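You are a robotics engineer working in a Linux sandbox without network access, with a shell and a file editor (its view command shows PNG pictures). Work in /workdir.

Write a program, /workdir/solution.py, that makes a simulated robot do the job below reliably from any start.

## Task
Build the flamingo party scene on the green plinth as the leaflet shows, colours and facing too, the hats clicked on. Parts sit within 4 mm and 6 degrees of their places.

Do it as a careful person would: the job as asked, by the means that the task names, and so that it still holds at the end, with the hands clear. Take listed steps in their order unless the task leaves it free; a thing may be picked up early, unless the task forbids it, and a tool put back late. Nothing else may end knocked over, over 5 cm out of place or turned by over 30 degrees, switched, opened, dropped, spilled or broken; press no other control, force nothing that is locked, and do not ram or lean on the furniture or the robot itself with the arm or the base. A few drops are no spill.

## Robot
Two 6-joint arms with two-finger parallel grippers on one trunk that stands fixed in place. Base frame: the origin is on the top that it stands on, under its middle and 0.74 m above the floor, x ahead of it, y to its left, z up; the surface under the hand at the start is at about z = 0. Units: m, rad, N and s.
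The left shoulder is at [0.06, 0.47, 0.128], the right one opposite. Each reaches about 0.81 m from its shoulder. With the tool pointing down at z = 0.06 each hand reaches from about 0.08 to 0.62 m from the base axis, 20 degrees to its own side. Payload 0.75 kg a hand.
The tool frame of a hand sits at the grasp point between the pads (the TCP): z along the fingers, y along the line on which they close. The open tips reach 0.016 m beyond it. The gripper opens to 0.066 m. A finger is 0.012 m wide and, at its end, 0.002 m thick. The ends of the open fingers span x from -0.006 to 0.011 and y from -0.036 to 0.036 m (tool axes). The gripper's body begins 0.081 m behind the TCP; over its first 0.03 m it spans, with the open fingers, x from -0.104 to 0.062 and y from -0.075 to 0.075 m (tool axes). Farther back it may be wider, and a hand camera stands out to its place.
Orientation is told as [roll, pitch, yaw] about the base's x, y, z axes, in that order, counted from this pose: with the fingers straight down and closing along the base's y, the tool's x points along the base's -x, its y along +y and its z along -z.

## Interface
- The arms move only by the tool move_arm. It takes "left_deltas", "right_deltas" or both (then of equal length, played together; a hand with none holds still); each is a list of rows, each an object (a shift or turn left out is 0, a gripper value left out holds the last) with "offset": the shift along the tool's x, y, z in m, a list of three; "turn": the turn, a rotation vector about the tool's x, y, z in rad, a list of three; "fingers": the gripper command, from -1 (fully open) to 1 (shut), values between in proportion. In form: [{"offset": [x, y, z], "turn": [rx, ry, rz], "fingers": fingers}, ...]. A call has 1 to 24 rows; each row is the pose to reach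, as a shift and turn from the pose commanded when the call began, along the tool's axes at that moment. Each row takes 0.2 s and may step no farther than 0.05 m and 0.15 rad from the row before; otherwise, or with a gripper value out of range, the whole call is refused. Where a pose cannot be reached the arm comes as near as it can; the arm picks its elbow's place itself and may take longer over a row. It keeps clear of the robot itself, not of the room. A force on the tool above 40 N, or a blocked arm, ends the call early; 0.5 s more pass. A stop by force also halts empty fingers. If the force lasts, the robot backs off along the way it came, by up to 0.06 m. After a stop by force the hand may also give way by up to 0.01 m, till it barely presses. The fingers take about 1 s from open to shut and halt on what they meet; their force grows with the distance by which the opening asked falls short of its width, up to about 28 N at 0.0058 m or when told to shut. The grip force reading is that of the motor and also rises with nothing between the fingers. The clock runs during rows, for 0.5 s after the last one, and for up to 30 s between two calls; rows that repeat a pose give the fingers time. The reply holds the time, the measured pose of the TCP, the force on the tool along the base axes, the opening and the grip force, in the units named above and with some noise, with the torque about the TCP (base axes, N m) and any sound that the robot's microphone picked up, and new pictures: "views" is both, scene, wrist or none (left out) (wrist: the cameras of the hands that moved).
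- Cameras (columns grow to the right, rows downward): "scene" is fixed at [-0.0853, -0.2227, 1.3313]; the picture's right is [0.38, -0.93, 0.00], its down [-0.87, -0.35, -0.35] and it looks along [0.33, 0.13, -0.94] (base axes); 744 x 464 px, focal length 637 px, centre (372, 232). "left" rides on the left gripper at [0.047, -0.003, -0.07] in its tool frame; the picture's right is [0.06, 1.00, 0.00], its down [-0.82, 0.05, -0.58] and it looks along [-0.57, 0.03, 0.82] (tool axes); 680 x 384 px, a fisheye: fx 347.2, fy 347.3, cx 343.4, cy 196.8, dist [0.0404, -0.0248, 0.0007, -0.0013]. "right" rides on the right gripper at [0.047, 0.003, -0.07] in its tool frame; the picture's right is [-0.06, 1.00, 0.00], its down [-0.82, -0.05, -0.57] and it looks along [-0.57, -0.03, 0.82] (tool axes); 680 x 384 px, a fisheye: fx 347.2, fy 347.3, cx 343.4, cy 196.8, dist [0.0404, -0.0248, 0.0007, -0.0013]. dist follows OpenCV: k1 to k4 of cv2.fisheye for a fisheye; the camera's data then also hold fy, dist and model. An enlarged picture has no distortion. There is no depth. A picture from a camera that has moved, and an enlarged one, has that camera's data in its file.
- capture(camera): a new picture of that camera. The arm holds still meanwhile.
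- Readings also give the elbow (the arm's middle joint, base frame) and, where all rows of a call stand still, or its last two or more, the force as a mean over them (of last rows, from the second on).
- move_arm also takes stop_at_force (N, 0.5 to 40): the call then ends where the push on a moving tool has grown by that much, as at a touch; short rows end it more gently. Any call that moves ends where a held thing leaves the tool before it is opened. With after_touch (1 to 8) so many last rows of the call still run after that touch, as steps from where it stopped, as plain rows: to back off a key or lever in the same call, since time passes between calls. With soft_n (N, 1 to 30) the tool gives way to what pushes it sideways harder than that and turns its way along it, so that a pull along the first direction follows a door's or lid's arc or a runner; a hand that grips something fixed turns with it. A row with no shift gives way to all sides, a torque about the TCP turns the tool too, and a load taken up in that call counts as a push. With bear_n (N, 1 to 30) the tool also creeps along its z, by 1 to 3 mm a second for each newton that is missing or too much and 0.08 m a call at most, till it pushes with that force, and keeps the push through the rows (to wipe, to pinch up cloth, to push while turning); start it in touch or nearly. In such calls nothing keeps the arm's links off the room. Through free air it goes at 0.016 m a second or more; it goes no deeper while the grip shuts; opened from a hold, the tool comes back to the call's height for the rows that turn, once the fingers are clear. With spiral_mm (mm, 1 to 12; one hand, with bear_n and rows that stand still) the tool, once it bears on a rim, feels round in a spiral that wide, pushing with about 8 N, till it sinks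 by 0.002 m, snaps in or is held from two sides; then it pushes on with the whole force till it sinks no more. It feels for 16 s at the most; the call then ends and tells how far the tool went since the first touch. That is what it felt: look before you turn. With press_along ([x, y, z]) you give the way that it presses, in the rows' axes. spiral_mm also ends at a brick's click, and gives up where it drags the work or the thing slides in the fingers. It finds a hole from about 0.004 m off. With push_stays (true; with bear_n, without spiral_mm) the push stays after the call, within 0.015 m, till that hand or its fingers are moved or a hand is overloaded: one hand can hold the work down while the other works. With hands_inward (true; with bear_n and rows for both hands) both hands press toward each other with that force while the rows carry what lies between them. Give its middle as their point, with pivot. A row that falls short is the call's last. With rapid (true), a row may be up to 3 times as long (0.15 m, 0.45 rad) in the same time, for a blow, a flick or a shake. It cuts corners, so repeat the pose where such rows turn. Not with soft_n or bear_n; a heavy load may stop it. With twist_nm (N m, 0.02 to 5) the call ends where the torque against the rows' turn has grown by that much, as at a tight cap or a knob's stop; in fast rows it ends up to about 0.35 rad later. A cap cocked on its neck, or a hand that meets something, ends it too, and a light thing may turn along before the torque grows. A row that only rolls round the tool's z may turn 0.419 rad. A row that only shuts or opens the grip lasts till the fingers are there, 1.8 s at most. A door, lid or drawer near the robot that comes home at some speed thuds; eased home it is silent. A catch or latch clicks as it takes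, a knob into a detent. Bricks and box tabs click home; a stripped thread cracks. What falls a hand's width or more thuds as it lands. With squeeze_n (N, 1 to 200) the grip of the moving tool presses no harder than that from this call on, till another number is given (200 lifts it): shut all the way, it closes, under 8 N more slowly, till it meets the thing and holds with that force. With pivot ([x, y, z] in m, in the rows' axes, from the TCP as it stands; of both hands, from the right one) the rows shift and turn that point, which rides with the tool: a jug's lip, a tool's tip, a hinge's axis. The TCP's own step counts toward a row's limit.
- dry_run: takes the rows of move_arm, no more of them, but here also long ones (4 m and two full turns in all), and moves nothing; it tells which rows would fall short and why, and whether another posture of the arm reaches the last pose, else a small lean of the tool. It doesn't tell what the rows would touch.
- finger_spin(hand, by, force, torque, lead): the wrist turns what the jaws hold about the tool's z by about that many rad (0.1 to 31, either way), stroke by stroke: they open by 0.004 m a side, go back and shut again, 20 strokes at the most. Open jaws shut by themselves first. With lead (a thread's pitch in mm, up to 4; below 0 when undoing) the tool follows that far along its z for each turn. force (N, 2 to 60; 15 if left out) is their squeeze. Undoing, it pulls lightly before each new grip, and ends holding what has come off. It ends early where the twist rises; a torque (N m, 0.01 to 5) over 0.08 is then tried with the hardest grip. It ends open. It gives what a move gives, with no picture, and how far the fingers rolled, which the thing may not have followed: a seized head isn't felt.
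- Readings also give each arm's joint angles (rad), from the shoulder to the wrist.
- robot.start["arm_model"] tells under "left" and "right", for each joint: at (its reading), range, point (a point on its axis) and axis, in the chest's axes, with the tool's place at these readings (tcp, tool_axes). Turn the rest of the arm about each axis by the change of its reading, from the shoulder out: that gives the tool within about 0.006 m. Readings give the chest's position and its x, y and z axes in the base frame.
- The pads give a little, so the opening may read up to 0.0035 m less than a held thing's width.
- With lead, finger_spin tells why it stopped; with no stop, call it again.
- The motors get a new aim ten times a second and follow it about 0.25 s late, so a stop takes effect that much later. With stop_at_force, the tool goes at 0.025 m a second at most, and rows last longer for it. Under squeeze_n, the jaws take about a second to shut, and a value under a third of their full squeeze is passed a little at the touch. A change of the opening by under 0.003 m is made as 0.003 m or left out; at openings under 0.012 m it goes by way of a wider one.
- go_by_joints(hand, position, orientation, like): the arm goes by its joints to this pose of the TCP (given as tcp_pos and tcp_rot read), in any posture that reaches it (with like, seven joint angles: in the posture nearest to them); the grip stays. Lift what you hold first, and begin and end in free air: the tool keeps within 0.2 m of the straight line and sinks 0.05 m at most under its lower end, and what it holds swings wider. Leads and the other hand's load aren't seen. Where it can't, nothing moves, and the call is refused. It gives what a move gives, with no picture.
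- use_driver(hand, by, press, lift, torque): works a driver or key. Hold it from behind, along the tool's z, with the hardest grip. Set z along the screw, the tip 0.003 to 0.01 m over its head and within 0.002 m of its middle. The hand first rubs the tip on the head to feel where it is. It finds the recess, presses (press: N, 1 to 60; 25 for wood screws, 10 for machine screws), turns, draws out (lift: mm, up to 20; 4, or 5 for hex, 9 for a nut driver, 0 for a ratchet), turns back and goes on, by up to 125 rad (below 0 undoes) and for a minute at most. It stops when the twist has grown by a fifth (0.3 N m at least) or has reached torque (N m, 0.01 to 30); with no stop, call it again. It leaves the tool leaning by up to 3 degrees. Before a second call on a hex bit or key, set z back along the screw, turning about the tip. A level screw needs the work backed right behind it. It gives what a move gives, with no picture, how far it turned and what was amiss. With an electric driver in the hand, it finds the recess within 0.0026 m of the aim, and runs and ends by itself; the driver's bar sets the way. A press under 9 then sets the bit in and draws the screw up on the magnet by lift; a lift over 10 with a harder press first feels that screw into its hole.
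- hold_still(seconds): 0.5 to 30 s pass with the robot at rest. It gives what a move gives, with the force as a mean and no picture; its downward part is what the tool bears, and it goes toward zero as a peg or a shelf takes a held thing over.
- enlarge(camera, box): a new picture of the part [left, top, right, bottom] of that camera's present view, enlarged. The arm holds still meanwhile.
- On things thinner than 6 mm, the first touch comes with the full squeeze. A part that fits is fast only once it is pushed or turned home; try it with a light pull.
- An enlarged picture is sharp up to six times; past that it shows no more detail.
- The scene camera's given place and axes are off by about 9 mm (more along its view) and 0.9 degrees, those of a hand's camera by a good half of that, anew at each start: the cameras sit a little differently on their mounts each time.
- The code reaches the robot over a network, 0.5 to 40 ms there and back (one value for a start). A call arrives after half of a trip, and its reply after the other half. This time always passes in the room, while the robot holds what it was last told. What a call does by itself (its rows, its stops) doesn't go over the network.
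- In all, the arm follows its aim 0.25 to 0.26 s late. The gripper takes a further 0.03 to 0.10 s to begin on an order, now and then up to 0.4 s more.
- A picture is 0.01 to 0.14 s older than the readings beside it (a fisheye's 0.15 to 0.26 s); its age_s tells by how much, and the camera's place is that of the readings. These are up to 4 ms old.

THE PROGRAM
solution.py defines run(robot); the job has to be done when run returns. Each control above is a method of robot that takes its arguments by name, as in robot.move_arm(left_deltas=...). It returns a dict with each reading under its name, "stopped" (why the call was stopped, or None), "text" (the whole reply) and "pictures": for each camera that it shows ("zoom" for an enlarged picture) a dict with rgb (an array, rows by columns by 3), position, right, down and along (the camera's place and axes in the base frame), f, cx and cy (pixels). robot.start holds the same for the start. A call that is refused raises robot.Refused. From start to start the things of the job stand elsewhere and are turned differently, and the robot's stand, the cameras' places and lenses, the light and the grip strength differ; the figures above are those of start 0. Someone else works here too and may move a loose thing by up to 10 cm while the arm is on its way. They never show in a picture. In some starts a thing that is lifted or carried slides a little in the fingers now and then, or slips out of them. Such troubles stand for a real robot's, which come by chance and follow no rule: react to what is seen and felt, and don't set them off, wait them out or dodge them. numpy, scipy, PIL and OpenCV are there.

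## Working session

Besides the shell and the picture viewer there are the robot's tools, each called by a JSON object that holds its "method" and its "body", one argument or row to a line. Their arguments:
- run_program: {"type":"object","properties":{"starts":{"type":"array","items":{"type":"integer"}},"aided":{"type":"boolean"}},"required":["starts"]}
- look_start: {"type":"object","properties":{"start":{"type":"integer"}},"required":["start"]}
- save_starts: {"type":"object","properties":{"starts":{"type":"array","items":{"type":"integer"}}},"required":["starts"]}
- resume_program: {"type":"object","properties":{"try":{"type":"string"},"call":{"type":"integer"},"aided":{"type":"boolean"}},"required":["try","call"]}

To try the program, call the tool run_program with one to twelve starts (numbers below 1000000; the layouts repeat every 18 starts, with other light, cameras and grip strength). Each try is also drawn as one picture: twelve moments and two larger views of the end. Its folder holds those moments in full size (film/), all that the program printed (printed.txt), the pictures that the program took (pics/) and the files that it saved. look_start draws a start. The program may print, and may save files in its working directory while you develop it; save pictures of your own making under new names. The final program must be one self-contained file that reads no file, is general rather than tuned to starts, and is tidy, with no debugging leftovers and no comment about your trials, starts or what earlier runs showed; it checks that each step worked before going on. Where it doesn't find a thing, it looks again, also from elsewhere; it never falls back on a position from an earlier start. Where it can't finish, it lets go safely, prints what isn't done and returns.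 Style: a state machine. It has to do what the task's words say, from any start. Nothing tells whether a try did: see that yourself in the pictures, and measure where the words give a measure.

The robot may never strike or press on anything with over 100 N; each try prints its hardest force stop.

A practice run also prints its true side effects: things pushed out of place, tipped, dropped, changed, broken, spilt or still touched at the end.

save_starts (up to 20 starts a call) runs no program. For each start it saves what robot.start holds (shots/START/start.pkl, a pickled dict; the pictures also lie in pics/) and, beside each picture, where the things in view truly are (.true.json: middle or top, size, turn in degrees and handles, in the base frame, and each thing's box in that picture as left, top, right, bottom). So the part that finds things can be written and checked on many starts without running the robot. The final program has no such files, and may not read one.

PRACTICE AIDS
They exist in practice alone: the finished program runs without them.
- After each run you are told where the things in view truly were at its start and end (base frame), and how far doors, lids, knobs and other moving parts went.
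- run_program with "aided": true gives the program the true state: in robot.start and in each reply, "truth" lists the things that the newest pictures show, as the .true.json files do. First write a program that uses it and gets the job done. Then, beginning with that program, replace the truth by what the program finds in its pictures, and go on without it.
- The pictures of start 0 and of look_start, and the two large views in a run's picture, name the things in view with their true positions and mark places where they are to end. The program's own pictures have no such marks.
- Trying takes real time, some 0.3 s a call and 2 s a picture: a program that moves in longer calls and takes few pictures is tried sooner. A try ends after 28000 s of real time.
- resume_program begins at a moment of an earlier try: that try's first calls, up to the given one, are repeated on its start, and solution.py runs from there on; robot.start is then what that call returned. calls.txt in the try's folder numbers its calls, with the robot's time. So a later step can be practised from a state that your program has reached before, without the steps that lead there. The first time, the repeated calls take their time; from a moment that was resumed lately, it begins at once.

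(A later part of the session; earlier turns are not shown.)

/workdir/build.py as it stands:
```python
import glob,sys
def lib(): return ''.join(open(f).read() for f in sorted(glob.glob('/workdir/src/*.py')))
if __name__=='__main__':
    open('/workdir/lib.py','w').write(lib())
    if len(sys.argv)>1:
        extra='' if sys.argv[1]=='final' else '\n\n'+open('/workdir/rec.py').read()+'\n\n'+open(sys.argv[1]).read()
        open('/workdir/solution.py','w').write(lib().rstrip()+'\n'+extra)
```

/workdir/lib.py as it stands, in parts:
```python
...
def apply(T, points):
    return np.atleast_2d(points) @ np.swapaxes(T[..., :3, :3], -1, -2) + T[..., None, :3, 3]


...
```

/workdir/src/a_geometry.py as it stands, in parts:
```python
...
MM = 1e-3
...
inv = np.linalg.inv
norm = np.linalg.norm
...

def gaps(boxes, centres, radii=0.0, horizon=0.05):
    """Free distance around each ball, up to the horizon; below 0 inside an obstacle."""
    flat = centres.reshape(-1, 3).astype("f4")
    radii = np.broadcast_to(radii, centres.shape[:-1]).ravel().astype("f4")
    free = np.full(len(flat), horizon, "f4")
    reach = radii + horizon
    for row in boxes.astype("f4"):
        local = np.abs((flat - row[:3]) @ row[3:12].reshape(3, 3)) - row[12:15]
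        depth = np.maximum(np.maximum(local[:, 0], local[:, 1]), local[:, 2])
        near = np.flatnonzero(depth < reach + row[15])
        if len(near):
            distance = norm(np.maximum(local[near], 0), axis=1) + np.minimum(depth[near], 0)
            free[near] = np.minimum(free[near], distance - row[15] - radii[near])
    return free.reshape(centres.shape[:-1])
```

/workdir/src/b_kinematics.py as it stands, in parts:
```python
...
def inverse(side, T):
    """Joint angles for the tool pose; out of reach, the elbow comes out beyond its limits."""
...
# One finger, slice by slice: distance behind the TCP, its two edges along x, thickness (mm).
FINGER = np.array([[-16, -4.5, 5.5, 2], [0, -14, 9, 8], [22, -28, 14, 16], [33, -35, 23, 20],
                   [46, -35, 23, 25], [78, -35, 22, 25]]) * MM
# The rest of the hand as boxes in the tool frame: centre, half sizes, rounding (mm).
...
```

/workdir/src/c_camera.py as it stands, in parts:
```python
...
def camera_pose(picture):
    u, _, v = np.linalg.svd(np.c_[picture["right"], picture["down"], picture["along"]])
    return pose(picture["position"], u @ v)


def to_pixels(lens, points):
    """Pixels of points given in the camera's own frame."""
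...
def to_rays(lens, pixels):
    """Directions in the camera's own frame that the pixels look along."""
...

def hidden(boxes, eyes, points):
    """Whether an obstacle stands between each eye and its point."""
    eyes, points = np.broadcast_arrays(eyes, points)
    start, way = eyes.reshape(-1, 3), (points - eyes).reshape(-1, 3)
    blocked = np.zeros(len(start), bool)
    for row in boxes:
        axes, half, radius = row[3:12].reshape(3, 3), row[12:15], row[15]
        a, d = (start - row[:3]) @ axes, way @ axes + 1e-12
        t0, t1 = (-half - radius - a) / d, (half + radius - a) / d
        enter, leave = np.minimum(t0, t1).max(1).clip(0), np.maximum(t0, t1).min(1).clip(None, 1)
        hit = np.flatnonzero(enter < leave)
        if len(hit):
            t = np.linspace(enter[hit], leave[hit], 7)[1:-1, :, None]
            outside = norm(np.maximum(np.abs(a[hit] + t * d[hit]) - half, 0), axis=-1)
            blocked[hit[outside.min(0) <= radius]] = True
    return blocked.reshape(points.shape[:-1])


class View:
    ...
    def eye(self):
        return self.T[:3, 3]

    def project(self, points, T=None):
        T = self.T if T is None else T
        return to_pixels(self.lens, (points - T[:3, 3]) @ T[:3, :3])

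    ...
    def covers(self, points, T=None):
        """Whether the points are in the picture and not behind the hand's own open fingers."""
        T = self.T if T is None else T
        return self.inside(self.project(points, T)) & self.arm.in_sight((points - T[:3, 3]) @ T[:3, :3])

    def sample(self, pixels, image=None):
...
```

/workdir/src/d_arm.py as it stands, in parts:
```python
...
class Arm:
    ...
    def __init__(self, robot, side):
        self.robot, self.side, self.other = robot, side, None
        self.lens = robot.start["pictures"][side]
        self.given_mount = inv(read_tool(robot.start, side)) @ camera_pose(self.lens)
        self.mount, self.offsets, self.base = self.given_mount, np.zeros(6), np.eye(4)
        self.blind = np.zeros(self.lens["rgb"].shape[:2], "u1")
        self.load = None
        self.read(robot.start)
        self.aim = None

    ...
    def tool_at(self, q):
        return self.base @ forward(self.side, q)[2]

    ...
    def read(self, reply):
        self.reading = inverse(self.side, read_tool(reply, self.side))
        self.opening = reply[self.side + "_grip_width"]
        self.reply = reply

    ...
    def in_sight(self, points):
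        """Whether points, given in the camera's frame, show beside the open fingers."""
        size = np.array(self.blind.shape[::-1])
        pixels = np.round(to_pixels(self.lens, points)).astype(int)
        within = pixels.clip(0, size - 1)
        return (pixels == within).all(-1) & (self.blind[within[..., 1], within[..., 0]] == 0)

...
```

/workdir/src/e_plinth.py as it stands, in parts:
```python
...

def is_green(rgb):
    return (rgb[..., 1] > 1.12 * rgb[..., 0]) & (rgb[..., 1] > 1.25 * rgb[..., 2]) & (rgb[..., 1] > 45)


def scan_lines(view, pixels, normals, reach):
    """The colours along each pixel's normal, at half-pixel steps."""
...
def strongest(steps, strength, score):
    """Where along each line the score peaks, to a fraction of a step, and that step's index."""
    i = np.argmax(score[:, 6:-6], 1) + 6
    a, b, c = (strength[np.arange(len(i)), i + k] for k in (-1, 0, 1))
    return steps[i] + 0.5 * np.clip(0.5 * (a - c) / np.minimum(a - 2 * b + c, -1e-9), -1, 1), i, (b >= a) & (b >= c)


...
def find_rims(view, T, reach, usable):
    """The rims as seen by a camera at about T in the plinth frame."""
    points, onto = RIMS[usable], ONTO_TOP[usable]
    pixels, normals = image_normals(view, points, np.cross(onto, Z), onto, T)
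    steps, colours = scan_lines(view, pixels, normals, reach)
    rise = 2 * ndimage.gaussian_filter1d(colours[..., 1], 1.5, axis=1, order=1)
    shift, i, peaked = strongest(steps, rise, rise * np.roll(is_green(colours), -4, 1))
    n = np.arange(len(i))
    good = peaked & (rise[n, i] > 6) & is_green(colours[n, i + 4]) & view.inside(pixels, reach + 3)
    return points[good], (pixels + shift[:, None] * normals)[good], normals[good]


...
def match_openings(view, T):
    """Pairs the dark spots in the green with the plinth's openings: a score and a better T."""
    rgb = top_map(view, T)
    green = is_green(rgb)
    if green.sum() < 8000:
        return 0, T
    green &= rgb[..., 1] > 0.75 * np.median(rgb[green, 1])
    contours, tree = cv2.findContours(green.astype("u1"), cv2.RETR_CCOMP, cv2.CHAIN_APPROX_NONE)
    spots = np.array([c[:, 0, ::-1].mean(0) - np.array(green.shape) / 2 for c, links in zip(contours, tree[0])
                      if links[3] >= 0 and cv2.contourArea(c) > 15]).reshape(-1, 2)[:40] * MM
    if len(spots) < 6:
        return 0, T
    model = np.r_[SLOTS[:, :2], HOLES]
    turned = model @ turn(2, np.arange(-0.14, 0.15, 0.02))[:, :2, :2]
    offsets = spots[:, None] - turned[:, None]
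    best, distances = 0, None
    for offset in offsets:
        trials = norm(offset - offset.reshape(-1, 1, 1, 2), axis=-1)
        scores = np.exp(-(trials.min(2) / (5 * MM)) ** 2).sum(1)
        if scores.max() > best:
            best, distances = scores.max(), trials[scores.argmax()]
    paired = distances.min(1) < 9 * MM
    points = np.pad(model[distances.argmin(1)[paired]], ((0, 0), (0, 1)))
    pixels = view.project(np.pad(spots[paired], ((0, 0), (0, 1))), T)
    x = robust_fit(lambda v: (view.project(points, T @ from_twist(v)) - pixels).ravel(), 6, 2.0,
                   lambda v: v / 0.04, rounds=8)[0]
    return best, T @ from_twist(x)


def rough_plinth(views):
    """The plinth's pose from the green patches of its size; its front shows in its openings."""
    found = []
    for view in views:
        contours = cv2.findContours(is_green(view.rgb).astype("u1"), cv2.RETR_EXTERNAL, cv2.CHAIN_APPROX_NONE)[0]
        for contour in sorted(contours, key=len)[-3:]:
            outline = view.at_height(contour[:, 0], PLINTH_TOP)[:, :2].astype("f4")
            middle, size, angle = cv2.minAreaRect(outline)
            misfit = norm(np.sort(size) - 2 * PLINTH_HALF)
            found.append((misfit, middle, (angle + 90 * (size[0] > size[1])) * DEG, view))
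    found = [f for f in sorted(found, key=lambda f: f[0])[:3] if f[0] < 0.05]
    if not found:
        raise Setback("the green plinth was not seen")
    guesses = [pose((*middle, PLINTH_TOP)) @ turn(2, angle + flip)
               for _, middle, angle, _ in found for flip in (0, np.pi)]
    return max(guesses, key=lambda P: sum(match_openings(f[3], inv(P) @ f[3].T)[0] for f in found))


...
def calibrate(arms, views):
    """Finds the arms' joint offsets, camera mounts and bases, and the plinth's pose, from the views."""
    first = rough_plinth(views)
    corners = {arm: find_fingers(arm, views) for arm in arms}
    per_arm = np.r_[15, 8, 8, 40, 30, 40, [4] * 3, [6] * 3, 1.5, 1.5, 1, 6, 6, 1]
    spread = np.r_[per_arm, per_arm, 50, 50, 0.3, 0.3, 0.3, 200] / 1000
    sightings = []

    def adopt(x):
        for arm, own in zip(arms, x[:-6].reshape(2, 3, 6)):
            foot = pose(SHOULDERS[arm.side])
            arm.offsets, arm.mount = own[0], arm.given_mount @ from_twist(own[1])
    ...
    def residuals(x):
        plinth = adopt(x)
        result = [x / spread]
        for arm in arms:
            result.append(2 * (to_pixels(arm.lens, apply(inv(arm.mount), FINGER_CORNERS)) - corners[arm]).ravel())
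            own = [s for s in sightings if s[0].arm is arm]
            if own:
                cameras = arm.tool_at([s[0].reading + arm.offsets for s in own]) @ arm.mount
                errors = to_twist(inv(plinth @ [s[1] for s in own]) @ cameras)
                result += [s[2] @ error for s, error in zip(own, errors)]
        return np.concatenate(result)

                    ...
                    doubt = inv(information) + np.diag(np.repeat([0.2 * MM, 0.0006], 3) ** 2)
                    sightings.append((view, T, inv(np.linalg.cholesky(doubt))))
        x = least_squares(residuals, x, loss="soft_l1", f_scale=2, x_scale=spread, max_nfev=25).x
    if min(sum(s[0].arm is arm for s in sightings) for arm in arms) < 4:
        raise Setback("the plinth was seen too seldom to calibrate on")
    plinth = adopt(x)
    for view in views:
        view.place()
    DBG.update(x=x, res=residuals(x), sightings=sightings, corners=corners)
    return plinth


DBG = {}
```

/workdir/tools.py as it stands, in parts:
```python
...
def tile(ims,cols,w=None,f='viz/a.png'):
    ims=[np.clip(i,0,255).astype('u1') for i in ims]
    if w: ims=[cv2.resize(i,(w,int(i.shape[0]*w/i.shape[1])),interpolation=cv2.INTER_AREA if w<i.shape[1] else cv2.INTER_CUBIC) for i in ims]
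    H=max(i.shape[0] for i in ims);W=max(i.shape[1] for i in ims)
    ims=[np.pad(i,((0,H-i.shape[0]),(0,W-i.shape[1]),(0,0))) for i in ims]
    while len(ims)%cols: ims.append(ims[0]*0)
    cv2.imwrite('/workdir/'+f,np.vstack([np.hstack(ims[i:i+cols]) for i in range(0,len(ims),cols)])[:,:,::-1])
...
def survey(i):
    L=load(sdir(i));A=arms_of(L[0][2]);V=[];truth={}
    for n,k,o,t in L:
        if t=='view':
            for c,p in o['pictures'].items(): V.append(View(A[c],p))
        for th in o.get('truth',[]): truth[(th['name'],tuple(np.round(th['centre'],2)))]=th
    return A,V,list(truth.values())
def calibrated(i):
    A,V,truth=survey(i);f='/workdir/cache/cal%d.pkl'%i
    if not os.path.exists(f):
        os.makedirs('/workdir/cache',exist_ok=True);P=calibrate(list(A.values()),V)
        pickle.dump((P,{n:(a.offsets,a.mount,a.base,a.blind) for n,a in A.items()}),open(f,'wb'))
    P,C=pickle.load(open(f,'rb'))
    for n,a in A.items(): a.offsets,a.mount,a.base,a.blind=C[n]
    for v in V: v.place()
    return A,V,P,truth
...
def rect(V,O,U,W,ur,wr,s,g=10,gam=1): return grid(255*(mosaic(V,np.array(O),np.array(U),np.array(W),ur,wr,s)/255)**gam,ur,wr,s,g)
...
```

View /workdir/viz/a.png

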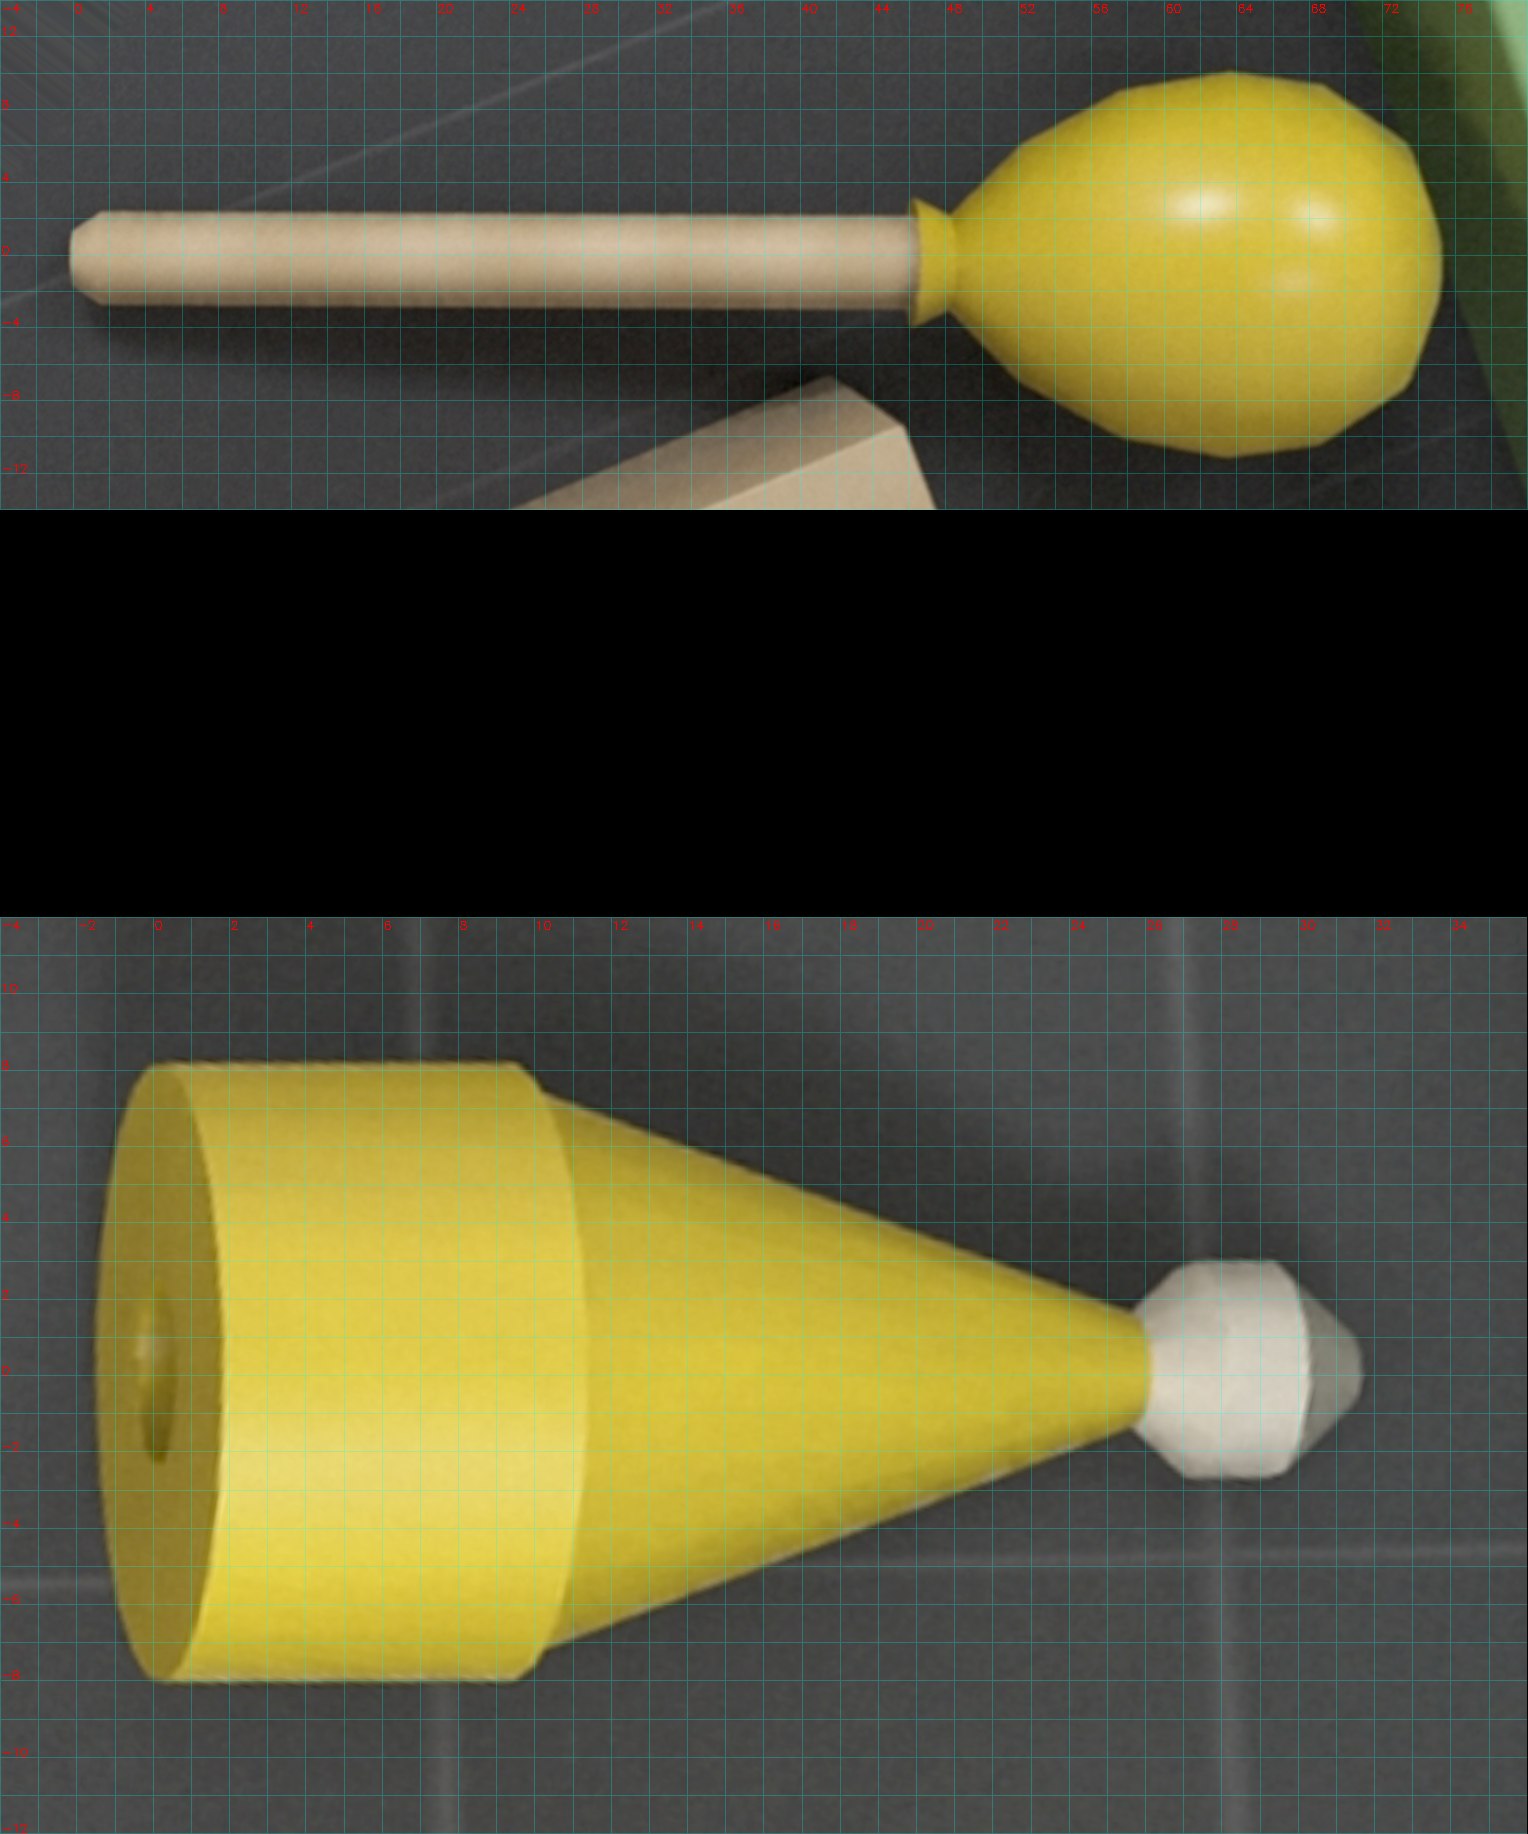

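```bash
cd /workdir
cat > t.py <<'E'
from tools import *
import collections
sizes=collections.Counter()
im=np.full((700,1440,3),255,'u1')
rows=[]
for i in range(18):
    A,V,P,tr=calibrated(i)
    for t in tr: sizes[t['name'],tuple(t['size'])]+=1
    pts={'yellow':(.1545,-.179,.11),'pink':(.1155,-.219,.11),'orange':(.1535,-.259,.11),'purple':(.1145,-.301,.11),'wood':(.03,.17,.022),'green':(-.005,.055,.026),'table':(-.13,.1,0),'mat':(-.08,-.0,.006)}
    pts={k:apply(P,np.array(p)-[0,0,.026]) for k,p in pts.items()}
    for j,t in enumerate(tr):
        if t['name']=='toy present': pts['present%d'%j]=np.array([t['centre']])+[P[0,3]-(.3125-.05*(i in(13,16))),0,0]
    for side in A:
        row={}
        for k,p in pts.items():
            p=p+np.random.RandomState(0).uniform(-.004,.004,(30,3))
            c=[v.sample(v.project(p)) for v in V if v.arm.side==side and v.covers(p).all()]
            if len(c)<2: continue
            c=np.vstack(c);m=np.median(c,0);row[k]=m.astype(int)
            hsv=cv2.cvtColor(c[None]/255,cv2.COLOR_RGB2HSV)[0]
            for h,cc in zip(hsv,c): cv2.circle(im,(int(h[0]*4),int(h[1]*699)),1,tuple(int(x) for x in cc*.9),-1)
        if i%2==0: print(i,side[0],' '.join(k[:3]+':'+','.join(map(str,m)) for k,m in row.items()))
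for h in range(0,360,10): cv2.line(im,(h*4,0),(h*4,699),(200,200,200));cv2.putText(im,str(h),(h*4,690),0,.4,(0,0,0))
for s in range(10): cv2.line(im,(0,s*70),(1439,s*70),(200,200,200));cv2.putText(im,str(s/10),(0,s*70+12),0,.4,(0,0,0))
tile([im],1);print(sizes)
E
python3 t.py
```

```text
0 l yel:216,189,50 pin:219,99,135 ora:211,123,50 pur:107,66,142 woo:186,159,118 gre:130,176,108 tab:203,200,191 mat:56,57,57 pre:50,86,79 pre:37,60,96
0 r yel:196,166,39 pin:216,94,134 ora:219,132,61 pur:121,79,163 woo:180,153,116 gre:134,177,115 tab:213,210,204 mat:56,57,59 pre:137,172,162 pre:96,119,172
2 l yel:184,161,41 pin:169,75,100 ora:166,95,39 pur:88,56,118 woo:165,142,104 gre:115,160,97 tab:183,182,172 mat:47,49,49 pre:43,88,81 pre:89,101,127
2 r yel:170,146,32 pin:184,79,112 ora:188,112,46 pur:100,67,141 woo:161,139,102 gre:118,163,101 tab:196,197,188 mat:49,51,52 pre:29,70,66 pre:84,107,145
4 l yel:223,184,44 pin:221,92,124 ora:214,118,48 pur:114,67,142 woo:187,152,111 gre:130,166,100 tab:205,193,180 mat:56,54,53 pre:80,121,108 pre:45,69,100
4 r yel:180,149,32 pin:203,87,123 ora:205,118,52 pur:110,69,147 woo:165,137,101 gre:126,166,104 tab:198,192,184 mat:52,52,53 pre:129,152,141 pre:101,112,158
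6 l yel:239,203,55 pin:243,105,140 ora:238,136,57 pur:133,79,163 woo:240,197,148 gre:168,212,133 tab:253,241,226 mat:72,69,68 pre:68,129,116 pre:74,98,144
6 r yel:204,174,41 pin:221,97,139 ora:223,136,58 pur:127,81,171 woo:194,165,125 gre:144,190,124 tab:216,215,209 mat:59,61,62 pre:200,217,205 pre:120,135,180
8 l yel:176,153,39 pin:172,75,103 ora:167,95,39 pur:90,56,119 woo:151,128,95 gre:99,135,84 tab:119,126,120 mat:43,44,45 pre:40,87,81 pre:41,61,93
8 r yel:156,133,30 pin:172,74,111 ora:173,102,48 pur:92,60,134 woo:143,122,94 gre:102,142,92 tab:139,139,140 mat:42,43,46 pre:67,123,121 pre:100,110,150
10 l yel:185,151,33 pin:193,81,107 ora:185,102,39 pur:103,61,125 woo:189,154,109 gre:129,164,98 tab:202,190,173 mat:52,50,48 pre:79,100,89 pre:55,75,104
10 r yel:190,157,31 pin:207,86,112 ora:214,121,46 pur:118,74,144 woo:187,154,104 gre:140,180,105 tab:213,204,183 mat:57,56,52 pre:71,129,112 pre:97,110,140
12 l yel:221,201,61 pin:228,113,156 ora:220,137,63 pur:122,81,172 woo:200,175,136 gre:137,189,122 tab:223,229,224 mat:60,64,66 pre:32,89,85 pre:74,100,141
12 r yel:206,180,45 pin:219,101,145 ora:225,142,65 pur:124,82,175 woo:186,163,126 gre:133,183,120 tab:213,215,212 mat:58,62,64 pre:74,148,143 pre:116,136,180
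14 l yel:189,160,37 pin:194,82,109 ora:192,107,42 pur:102,63,131 woo:180,151,108 gre:124,167,98 tab:194,188,174 mat:51,52,50 pre:28,69,60 pre:73,96,105
14 r yel:179,149,32 pin:190,80,110 ora:192,111,46 pur:105,67,138 woo:168,141,100 gre:118,158,95 tab:187,182,170 mat:49,50,49 pre:60,121,111 pre:66,78,95
16 l yel:212,186,48 pin:207,92,129 ora:206,122,50 pur:108,67,148 woo:200,174,135 gre:140,187,121 tab:225,225,220 mat:61,63,64 pre:26,82,77 pre:68,97,139
16 r yel:205,176,41 pin:220,96,134 ora:218,131,58 pur:117,75,155 woo:189,161,119 gre:140,185,117 tab:215,212,201 mat:57,59,58 pre:77,132,122 pre:75,111,164
Counter({('tall balloon', (0.021, 0.02, 0.113)): 72, ('short balloon', (0.021, 0.02, 0.074)): 72, ('balloon bunch', (0.048, 0.004, 0.044)): 54, ('toy present', (0.016, 0.016, 0.028)): 36, ('flamingo figure', (0.058, 0.004, 0.118)): 18, ('flamingo figure', (0.051, 0.004, 0.106)): 18, ('backdrop', (0.13, 0.004, 0.166)): 18, ('party hat', (0.016, 0.016, 0.031)): 12})
```

View /workdir/viz/a.png

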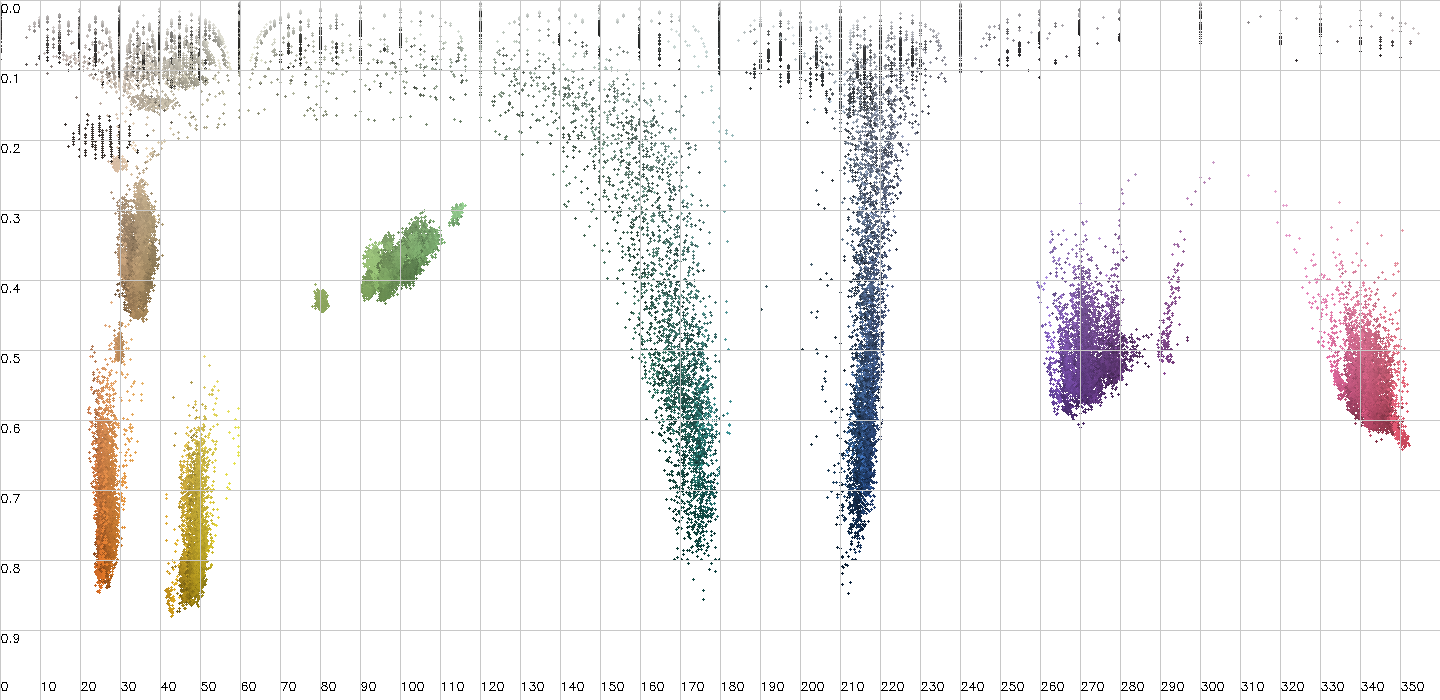

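```bash
cd /workdir && cat > t.py <<'E'
from tools import *
A,V,P,tr=calibrated(0)
O=apply(P,[.1645-.002,.235,-.018])[0]
good=[v for v in V if v.covers(O+.08*Z) and v.eye[0]<.42]
ims=[rect([v],O,-P[:3,1],Z,(-90,90),(-5,185),.45,10) for v in good[:6]]
print(len(good))
tile(ims+[V[20].rgb,V[19].rgb][:0],3)
E
python3 t.py
```

```text
7
```

View /workdir/viz/a.png

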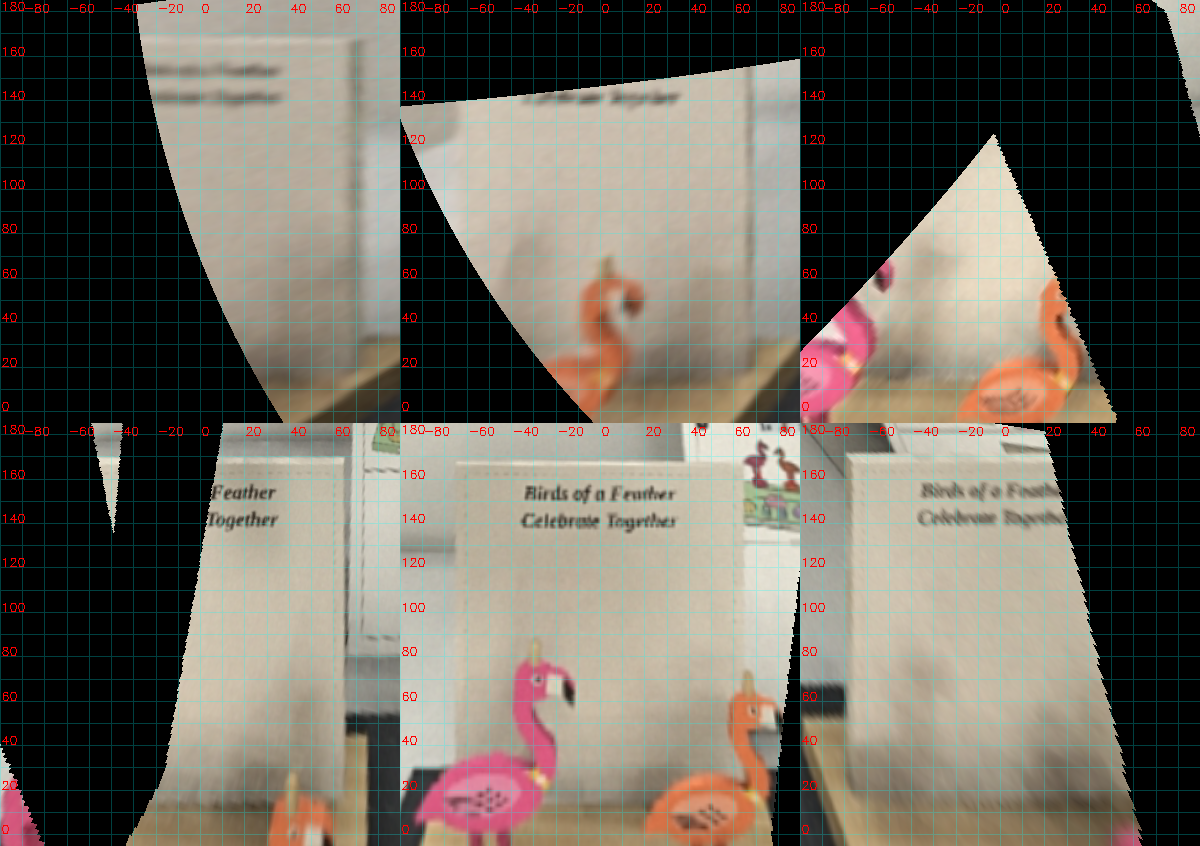

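```bash
cd /workdir && cat > t.py <<'E'
from tools import *
A,V,P,tr=calibrated(0)
tile([V[i].rgb[::-1,::-1] for i in (0,4,5,6,7,18)],2,800)
E
python3 t.py
```

```text
(no output)
```

View /workdir/viz/a.png

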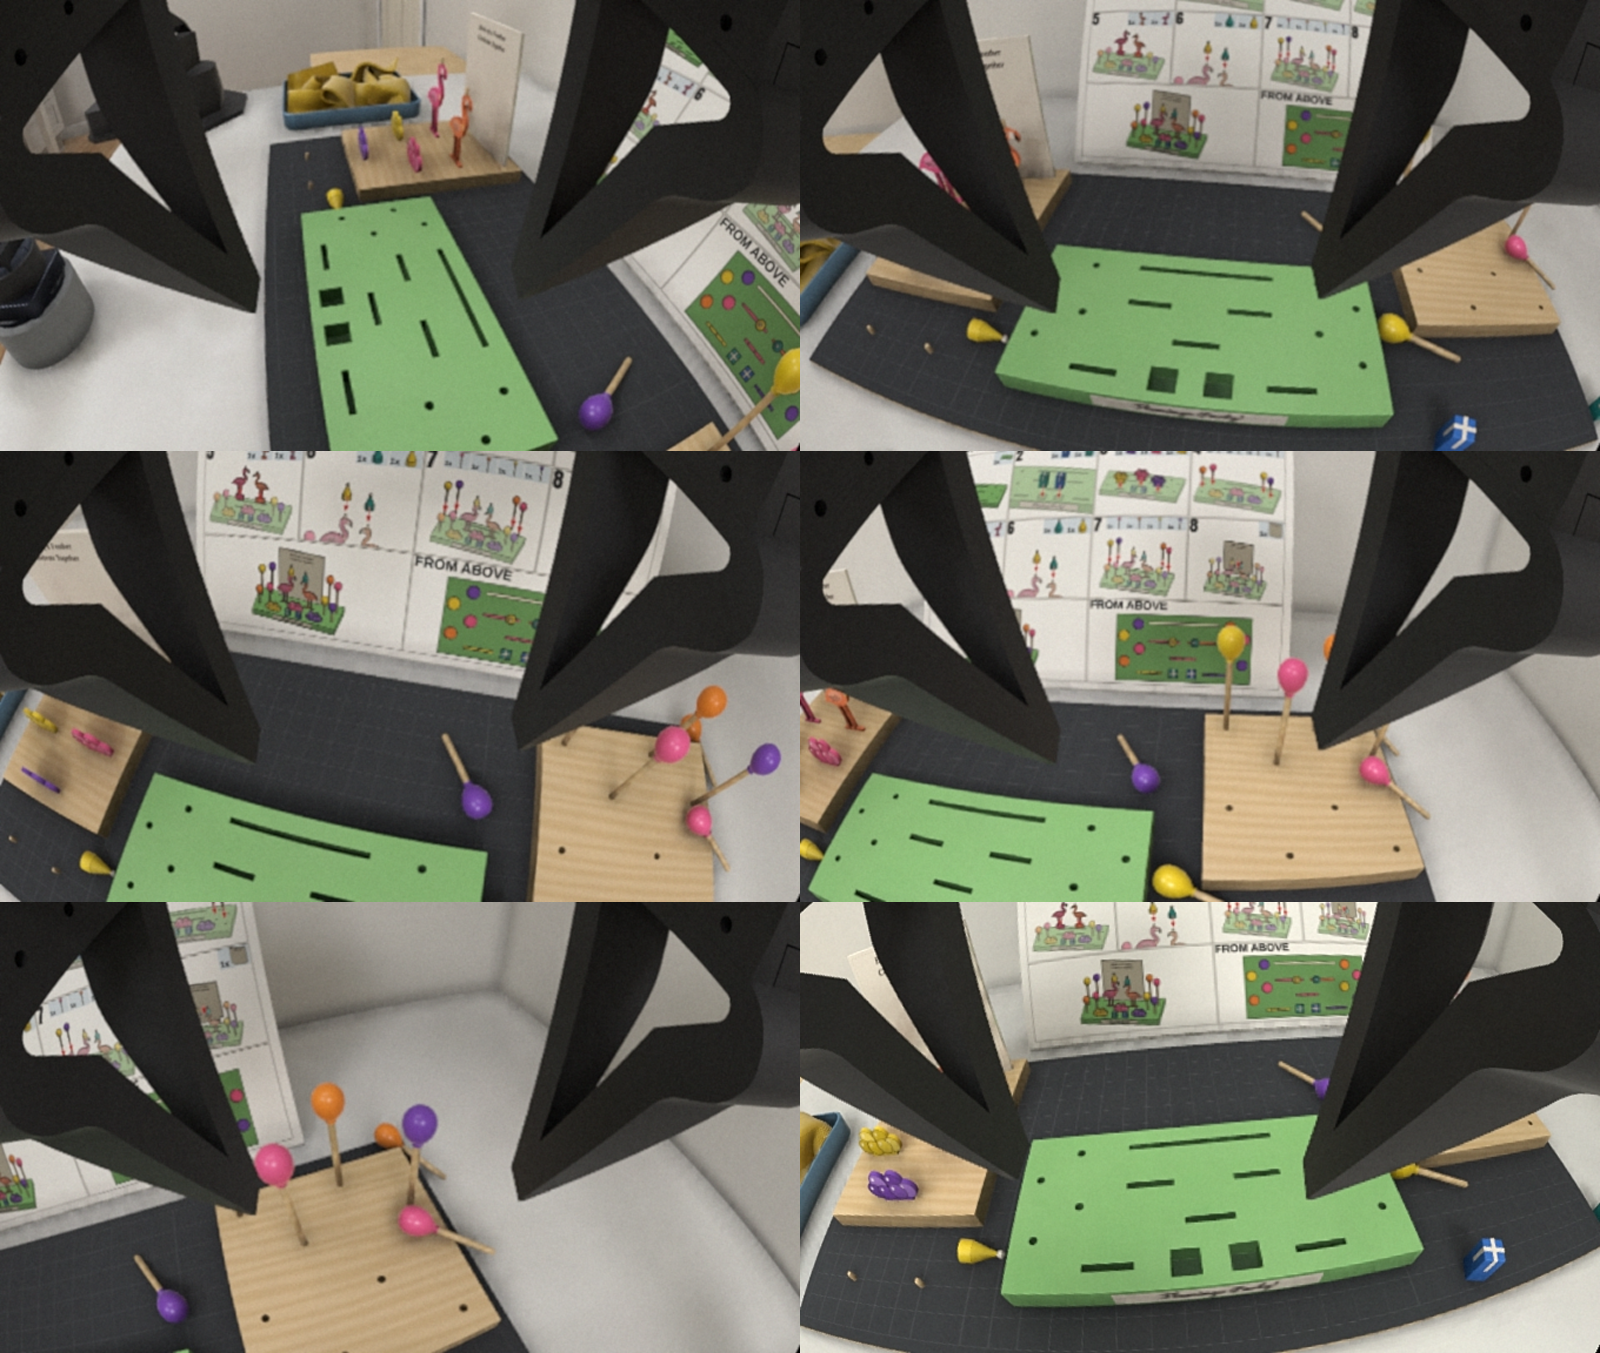

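```bash
cd /workdir
python3 - <<'E'
import re
p='/workdir/src/a_geometry.py';s=open(p).read()
s=s[:s.index('def gaps(')]+'''def near(boxes, points, margin):
    """The obstacles that may come within the margin of the points."""
    extent = (np.abs(boxes[:, 3:12].reshape(-1, 3, 3)) @ boxes[:, 12:15, None])[..., 0] + boxes[:, 15:] + margin
    return boxes[((boxes[:, :3] + extent > points.min(0)) & (boxes[:, :3] - extent < points.max(0))).all(1)]


def gaps(boxes, centres, radii=0.0, horizon=0.03):
    """Free distance around each ball, up to the horizon; below 0 inside an obstacle."""
    flat = centres.reshape(-1, 3).astype("f4")
    radii = np.broadcast_to(radii, centres.shape[:-1]).ravel().astype("f4")
    free = np.full(len(flat), horizon, "f4")
    reach = radii + horizon
    for row in near(boxes, flat, reach.max()).astype("f4") if len(flat) else ():
        local = np.abs(row[3:12].reshape(3, 3).T @ (flat - row[:3]).T) - row[12:15, None]
        depth = local.max(0)
        close = np.flatnonzero(depth < reach + row[15])
        if len(close):
            distance = norm(np.maximum(local[:, close], 0), axis=0) + np.minimum(depth[close], 0)
            free[close] = np.minimum(free[close], distance - row[15] - radii[close])
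    return free.reshape(centres.shape[:-1])


def hidden(boxes, eyes, points):
    """Whether an obstacle stands between each eye and its point."""
    eyes, points = np.broadcast_arrays(eyes, points)
    start, end = eyes.reshape(-1, 3), points.reshape(-1, 3)
    blocked = np.zeros(len(start), bool)
    if len(start):
        boxes = near(boxes, np.r_[start, end], 0.0)
        axes, outer = boxes[:, 3:12].reshape(-1, 3, 3), (boxes[:, 12:15] + boxes[:, 15:])[:, None]
        a, d = (start - boxes[:, None, :3]) @ axes, (end - start) @ axes + 1e-12
        middle, spread = -a / d, outer / np.abs(d)
        enter, leave = (middle - spread).max(2).clip(0), (middle + spread).min(2).clip(None, 1)
        b, r = np.nonzero(enter < leave)
        t = np.linspace(enter[b, r], leave[b, r], 7)[1:-1, :, None]
        outside = norm(np.maximum(np.abs(a[b, r] + t * d[b, r]) - boxes[b, 12:15], 0), axis=-1)
        blocked[r[outside.min(0) <= boxes[b, 15]]] = True
    return blocked.reshape(points.shape[:-1])


'''
open(p,'w').write(s)

p='/workdir/src/b_kinematics.py';s=open(p).read()
s=s.replace('''FINGER = np.array([[-16, -4.5, 5.5, 2], [0, -14, 9, 8], [22, -28, 14, 16], [33, -35, 23, 20],
                   [46, -35, 23, 25], [78, -35, 22, 25]]) * MM''','''FINGER = np.array([[-16, -2.5, 8.5, 2], [0, -12, 12, 8], [22, -26, 17, 16], [33, -34, 25, 20],
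                   [46, -34, 25, 25], [78, -34, 24, 25]]) * MM''')
open(p,'w').write(s)

p='/workdir/src/c_camera.py';s=open(p).read()
s=s[:s.index('def hidden(')]+'''# Paints: range of hue (degrees), range of saturation, range of brightness.
PAINTS = {"yellow": (39, 68, 0.48, 1, 55, 999), "orange": (5, 35, 0.5, 1, 55, 999),
          "pink": (312, 365, 0.3, 1, 55, 999), "purple": (248, 305, 0.27, 1, 40, 999),
          "teal": (150, 197, 0.36, 1, 35, 999), "blue": (200, 242, 0.4, 1, 45, 999),
          "green": (76, 138, 0.2, 1, 45, 999), "wood": (18, 48, 0.22, 0.5, 65, 999),
          "beige": (10, 55, 0.07, 0.3, 85, 999), "white": (5, 365, 0, 0.24, 105, 999),
          "dark": (5, 365, 0, 0.3, 0, 100)}


def paints_of(rgb):
    """For each colour a number with one bit for each of the paints that it may be."""
    hue, saturation, brightness = cv2.cvtColor(rgb.reshape(-1, 1, 3).astype("f4"), cv2.COLOR_RGB2HSV)[:, 0].T
    hue = np.where(hue < 5, hue + 360, hue)
    bits = np.zeros(len(hue), "u2")
    for i, (h0, h1, s0, s1, b0, b1) in enumerate(PAINTS.values()):
        bits[(hue >= h0) & (hue <= h1) & (saturation >= s0) & (saturation <= s1)
             & (brightness >= b0) & (brightness <= b1)] |= 1 << i
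    return bits.reshape(rgb.shape[:-1])


def bit(paint):
    return 1 << list(PAINTS).index(paint)


def is_paint(rgb, paint):
    return paints_of(rgb) & bit(paint) > 0


def white_balance(pictures):
    """Gains for red, green and blue that turn the bright, nearly grey things in the pictures grey."""
    rgb = np.reshape([picture[::4, ::4] for picture in pictures], (-1, 3)).astype("f4")
    brightest = rgb.max(1)
    rgb = rgb[(brightest > np.percentile(brightest, 70)) & (rgb.min(1) > 0.74 * brightest) & (brightest < 254)]
    return np.array([205, 204, 200]) / np.median(rgb, 0) if len(rgb) > 500 else np.ones(3)


class View:
    """A picture from a hand's camera. Its pose follows that arm's latest calibration."""

    def __init__(self, arm, picture):
        self.arm, self.lens = arm, picture
        self.size = np.array(np.shape(picture["rgb"])[1::-1])
        self.reading = inverse(arm.side, camera_pose(picture) @ inv(arm.given_mount))
        self.robot_boxes = arm.other.boxes()
        self.place()
        self.develop()

    def place(self):
        self.T = self.arm.tool_at(self.reading + self.arm.offsets) @ self.arm.mount

    def develop(self):
        self.rgb = np.clip(self.lens["rgb"] * self.arm.gains.astype("f4"), 0, 255).astype("u1")
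        self.paints = paints_of(cv2.blur(self.rgb, (3, 3)) if self.lens["f"] > 600 else self.rgb)

    @property
    def eye(self):
        return self.T[:3, 3]

    def project(self, points, T=None):
        T = self.T if T is None else T
        return to_pixels(self.lens, (points - T[:3, 3]) @ T[:3, :3])

    def rays(self, pixels):
        return to_rays(self.lens, pixels) @ self.T[:3, :3].T

    def at_height(self, pixels, z):
        rays = self.rays(pixels)
        return self.eye + rays * (z - self.eye[2]) / np.minimum(rays[..., 2:], -1e-3)

    def pixel_size(self, points):
        return norm(points - self.eye, axis=-1) / self.lens["f"]

    def inside(self, pixels, border=2):
        return ((pixels > border) & (pixels < self.size - 1 - border)).all(-1)

    def covers(self, points, T=None):
        """Whether the points are in the picture and not behind the hand's own open fingers."""
        T = self.T if T is None else T
        return self.inside(self.project(points, T)) & self.arm.in_sight((points - T[:3, 3]) @ T[:3, :3])

    def sees(self, points, obstacles):
        return self.covers(points) & ~hidden(np.r_[obstacles, self.robot_boxes], self.eye, points)

    def lookup(self, points, image):
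        """The image's values where the points show."""
        pixels = np.round(self.project(points)).astype(int).clip(0, self.size - 1)
        return image[pixels[..., 1], pixels[..., 0]]

    def sample(self, pixels):
        flat = pixels.reshape(-1, 2).astype("f4")
        rows = np.pad(flat, ((0, -len(flat) % 256 or 256), (0, 0))).reshape(-1, 256, 2)
        values = cv2.remap(self.rgb, rows, None, cv2.INTER_LINEAR, borderMode=cv2.BORDER_REPLICATE)
        return values.reshape(-1, 3)[:len(flat)].reshape(pixels.shape[:-1] + (3,)).astype("f4")


'''
open(p,'w').write(s)

p='/workdir/src/d_arm.py';s=open(p).read()
s=s.replace('''        self.load = None
''','''        self.gains = white_balance([self.lens["rgb"]])
        self.load = None
''')
open(p,'w').write(s)

p='/workdir/src/e_plinth.py';s=open(p).read()
s=s.replace('''def is_green(rgb):
    return (rgb[..., 1] > 1.12 * rgb[..., 0]) & (rgb[..., 1] > 1.25 * rgb[..., 2]) & (rgb[..., 1] > 45)


''','')
s=s.replace('''    shift, i, peaked = strongest(steps, rise, rise * np.roll(is_green(colours), -4, 1))''','''    green = is_paint(colours, "green")
    shift, i, peaked = strongest(steps, rise, rise * np.roll(green, -4, 1))''')
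s=s.replace('is_green(colours[n, i + 4])','green[n, i + 4]').replace('green = is_green(rgb)','green = is_paint(rgb, "green")')
s=s.replace('''        contours = cv2.findContours(is_green(view.rgb).astype("u1"), cv2.RETR_EXTERNAL, cv2.CHAIN_APPROX_NONE)[0]
''','''        green = (view.paints & bit("green") > 0).astype("u1")
        contours = cv2.findContours(green, cv2.RETR_EXTERNAL, cv2.CHAIN_APPROX_NONE)[0]
''')
s=s.replace('''    first = rough_plinth(views)
''','''    for arm in arms:
        arm.gains = white_balance([view.lens["rgb"] for view in views if view.arm is arm])
    for view in views:
        view.develop()
    first = rough_plinth(views)
''')
s=s.replace('''    DBG.update(x=x, res=residuals(x), sightings=sightings, corners=corners)
''','').replace('DBG = {}\n','')
open(p,'w').write(s)

p='/workdir/tools.py';s=open(p).read()
s=s.replace('''        if t=='view':
''','''        for a in A.values(): a.read(o) if 'left_tcp_pos' in o else 0
        if t=='view':
''')
s=s.replace('(a.offsets,a.mount,a.base,a.blind)','(a.offsets,a.mount,a.base,a.blind,a.gains)').replace('a.offsets,a.mount,a.base,a.blind=C[n]','a.offsets,a.mount,a.base,a.blind,a.gains=C[n]').replace('for v in V: v.place()','for v in V: v.place();v.develop()')
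open(p,'w').write(s)
E
rm cache/*; cat > t.py <<'E'
from tools import *
pal=np.array([[255,230,0],[255,120,0],[255,100,180],[140,60,220],[0,200,200],[0,80,255],[80,220,80],[170,130,70],[225,205,180],[255,255,255],[40,40,40]])
def lab(v):
    im=np.full(v.rgb.shape,128,'u1')
    for i in range(len(pal))[::-1]: im[v.paints&(1<<i)>0]=pal[i]
    return im
ims=[]
for i in range(18):
    t=time.time();A,V,P,tr=calibrated(i)
    print(i,P[:3,3]*1000,[a.gains for a in A.values()],round(time.time()-t,1))
    if i in(1,6,7): ims+=[lab(V[k])[::-1,::-1] for k in (0,20,7)]
tile(ims,3,560)
E
python3 t.py
```

```text
Traceback (most recent call last):
  File "/workdir/t.py", line 9, in <module>
    t=time.time();A,V,P,tr=calibrated(i)
                           ~~~~~~~~~~^^^
  File "/workdir/tools.py", line 33, in calibrated
    os.makedirs('/workdir/cache',exist_ok=True);P=calibrate(list(A.values()),V)
                                                  ~~~~~~~~~^^^^^^^^^^^^^^^^^^^^
  File "<string>", line 657, in calibrate
  File "<string>", line 539, in fit_camera
  File "<string>", line 514, in find_rims
  File "<string>", line 272, in is_paint
  File "<string>", line 258, in paints_of
cv2.error: OpenCV(4.12.0) /io/opencv/modules/imgproc/src/color.cpp:199: error: (-215:Assertion failed) !_src.empty() in function 'cvtColor'
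```

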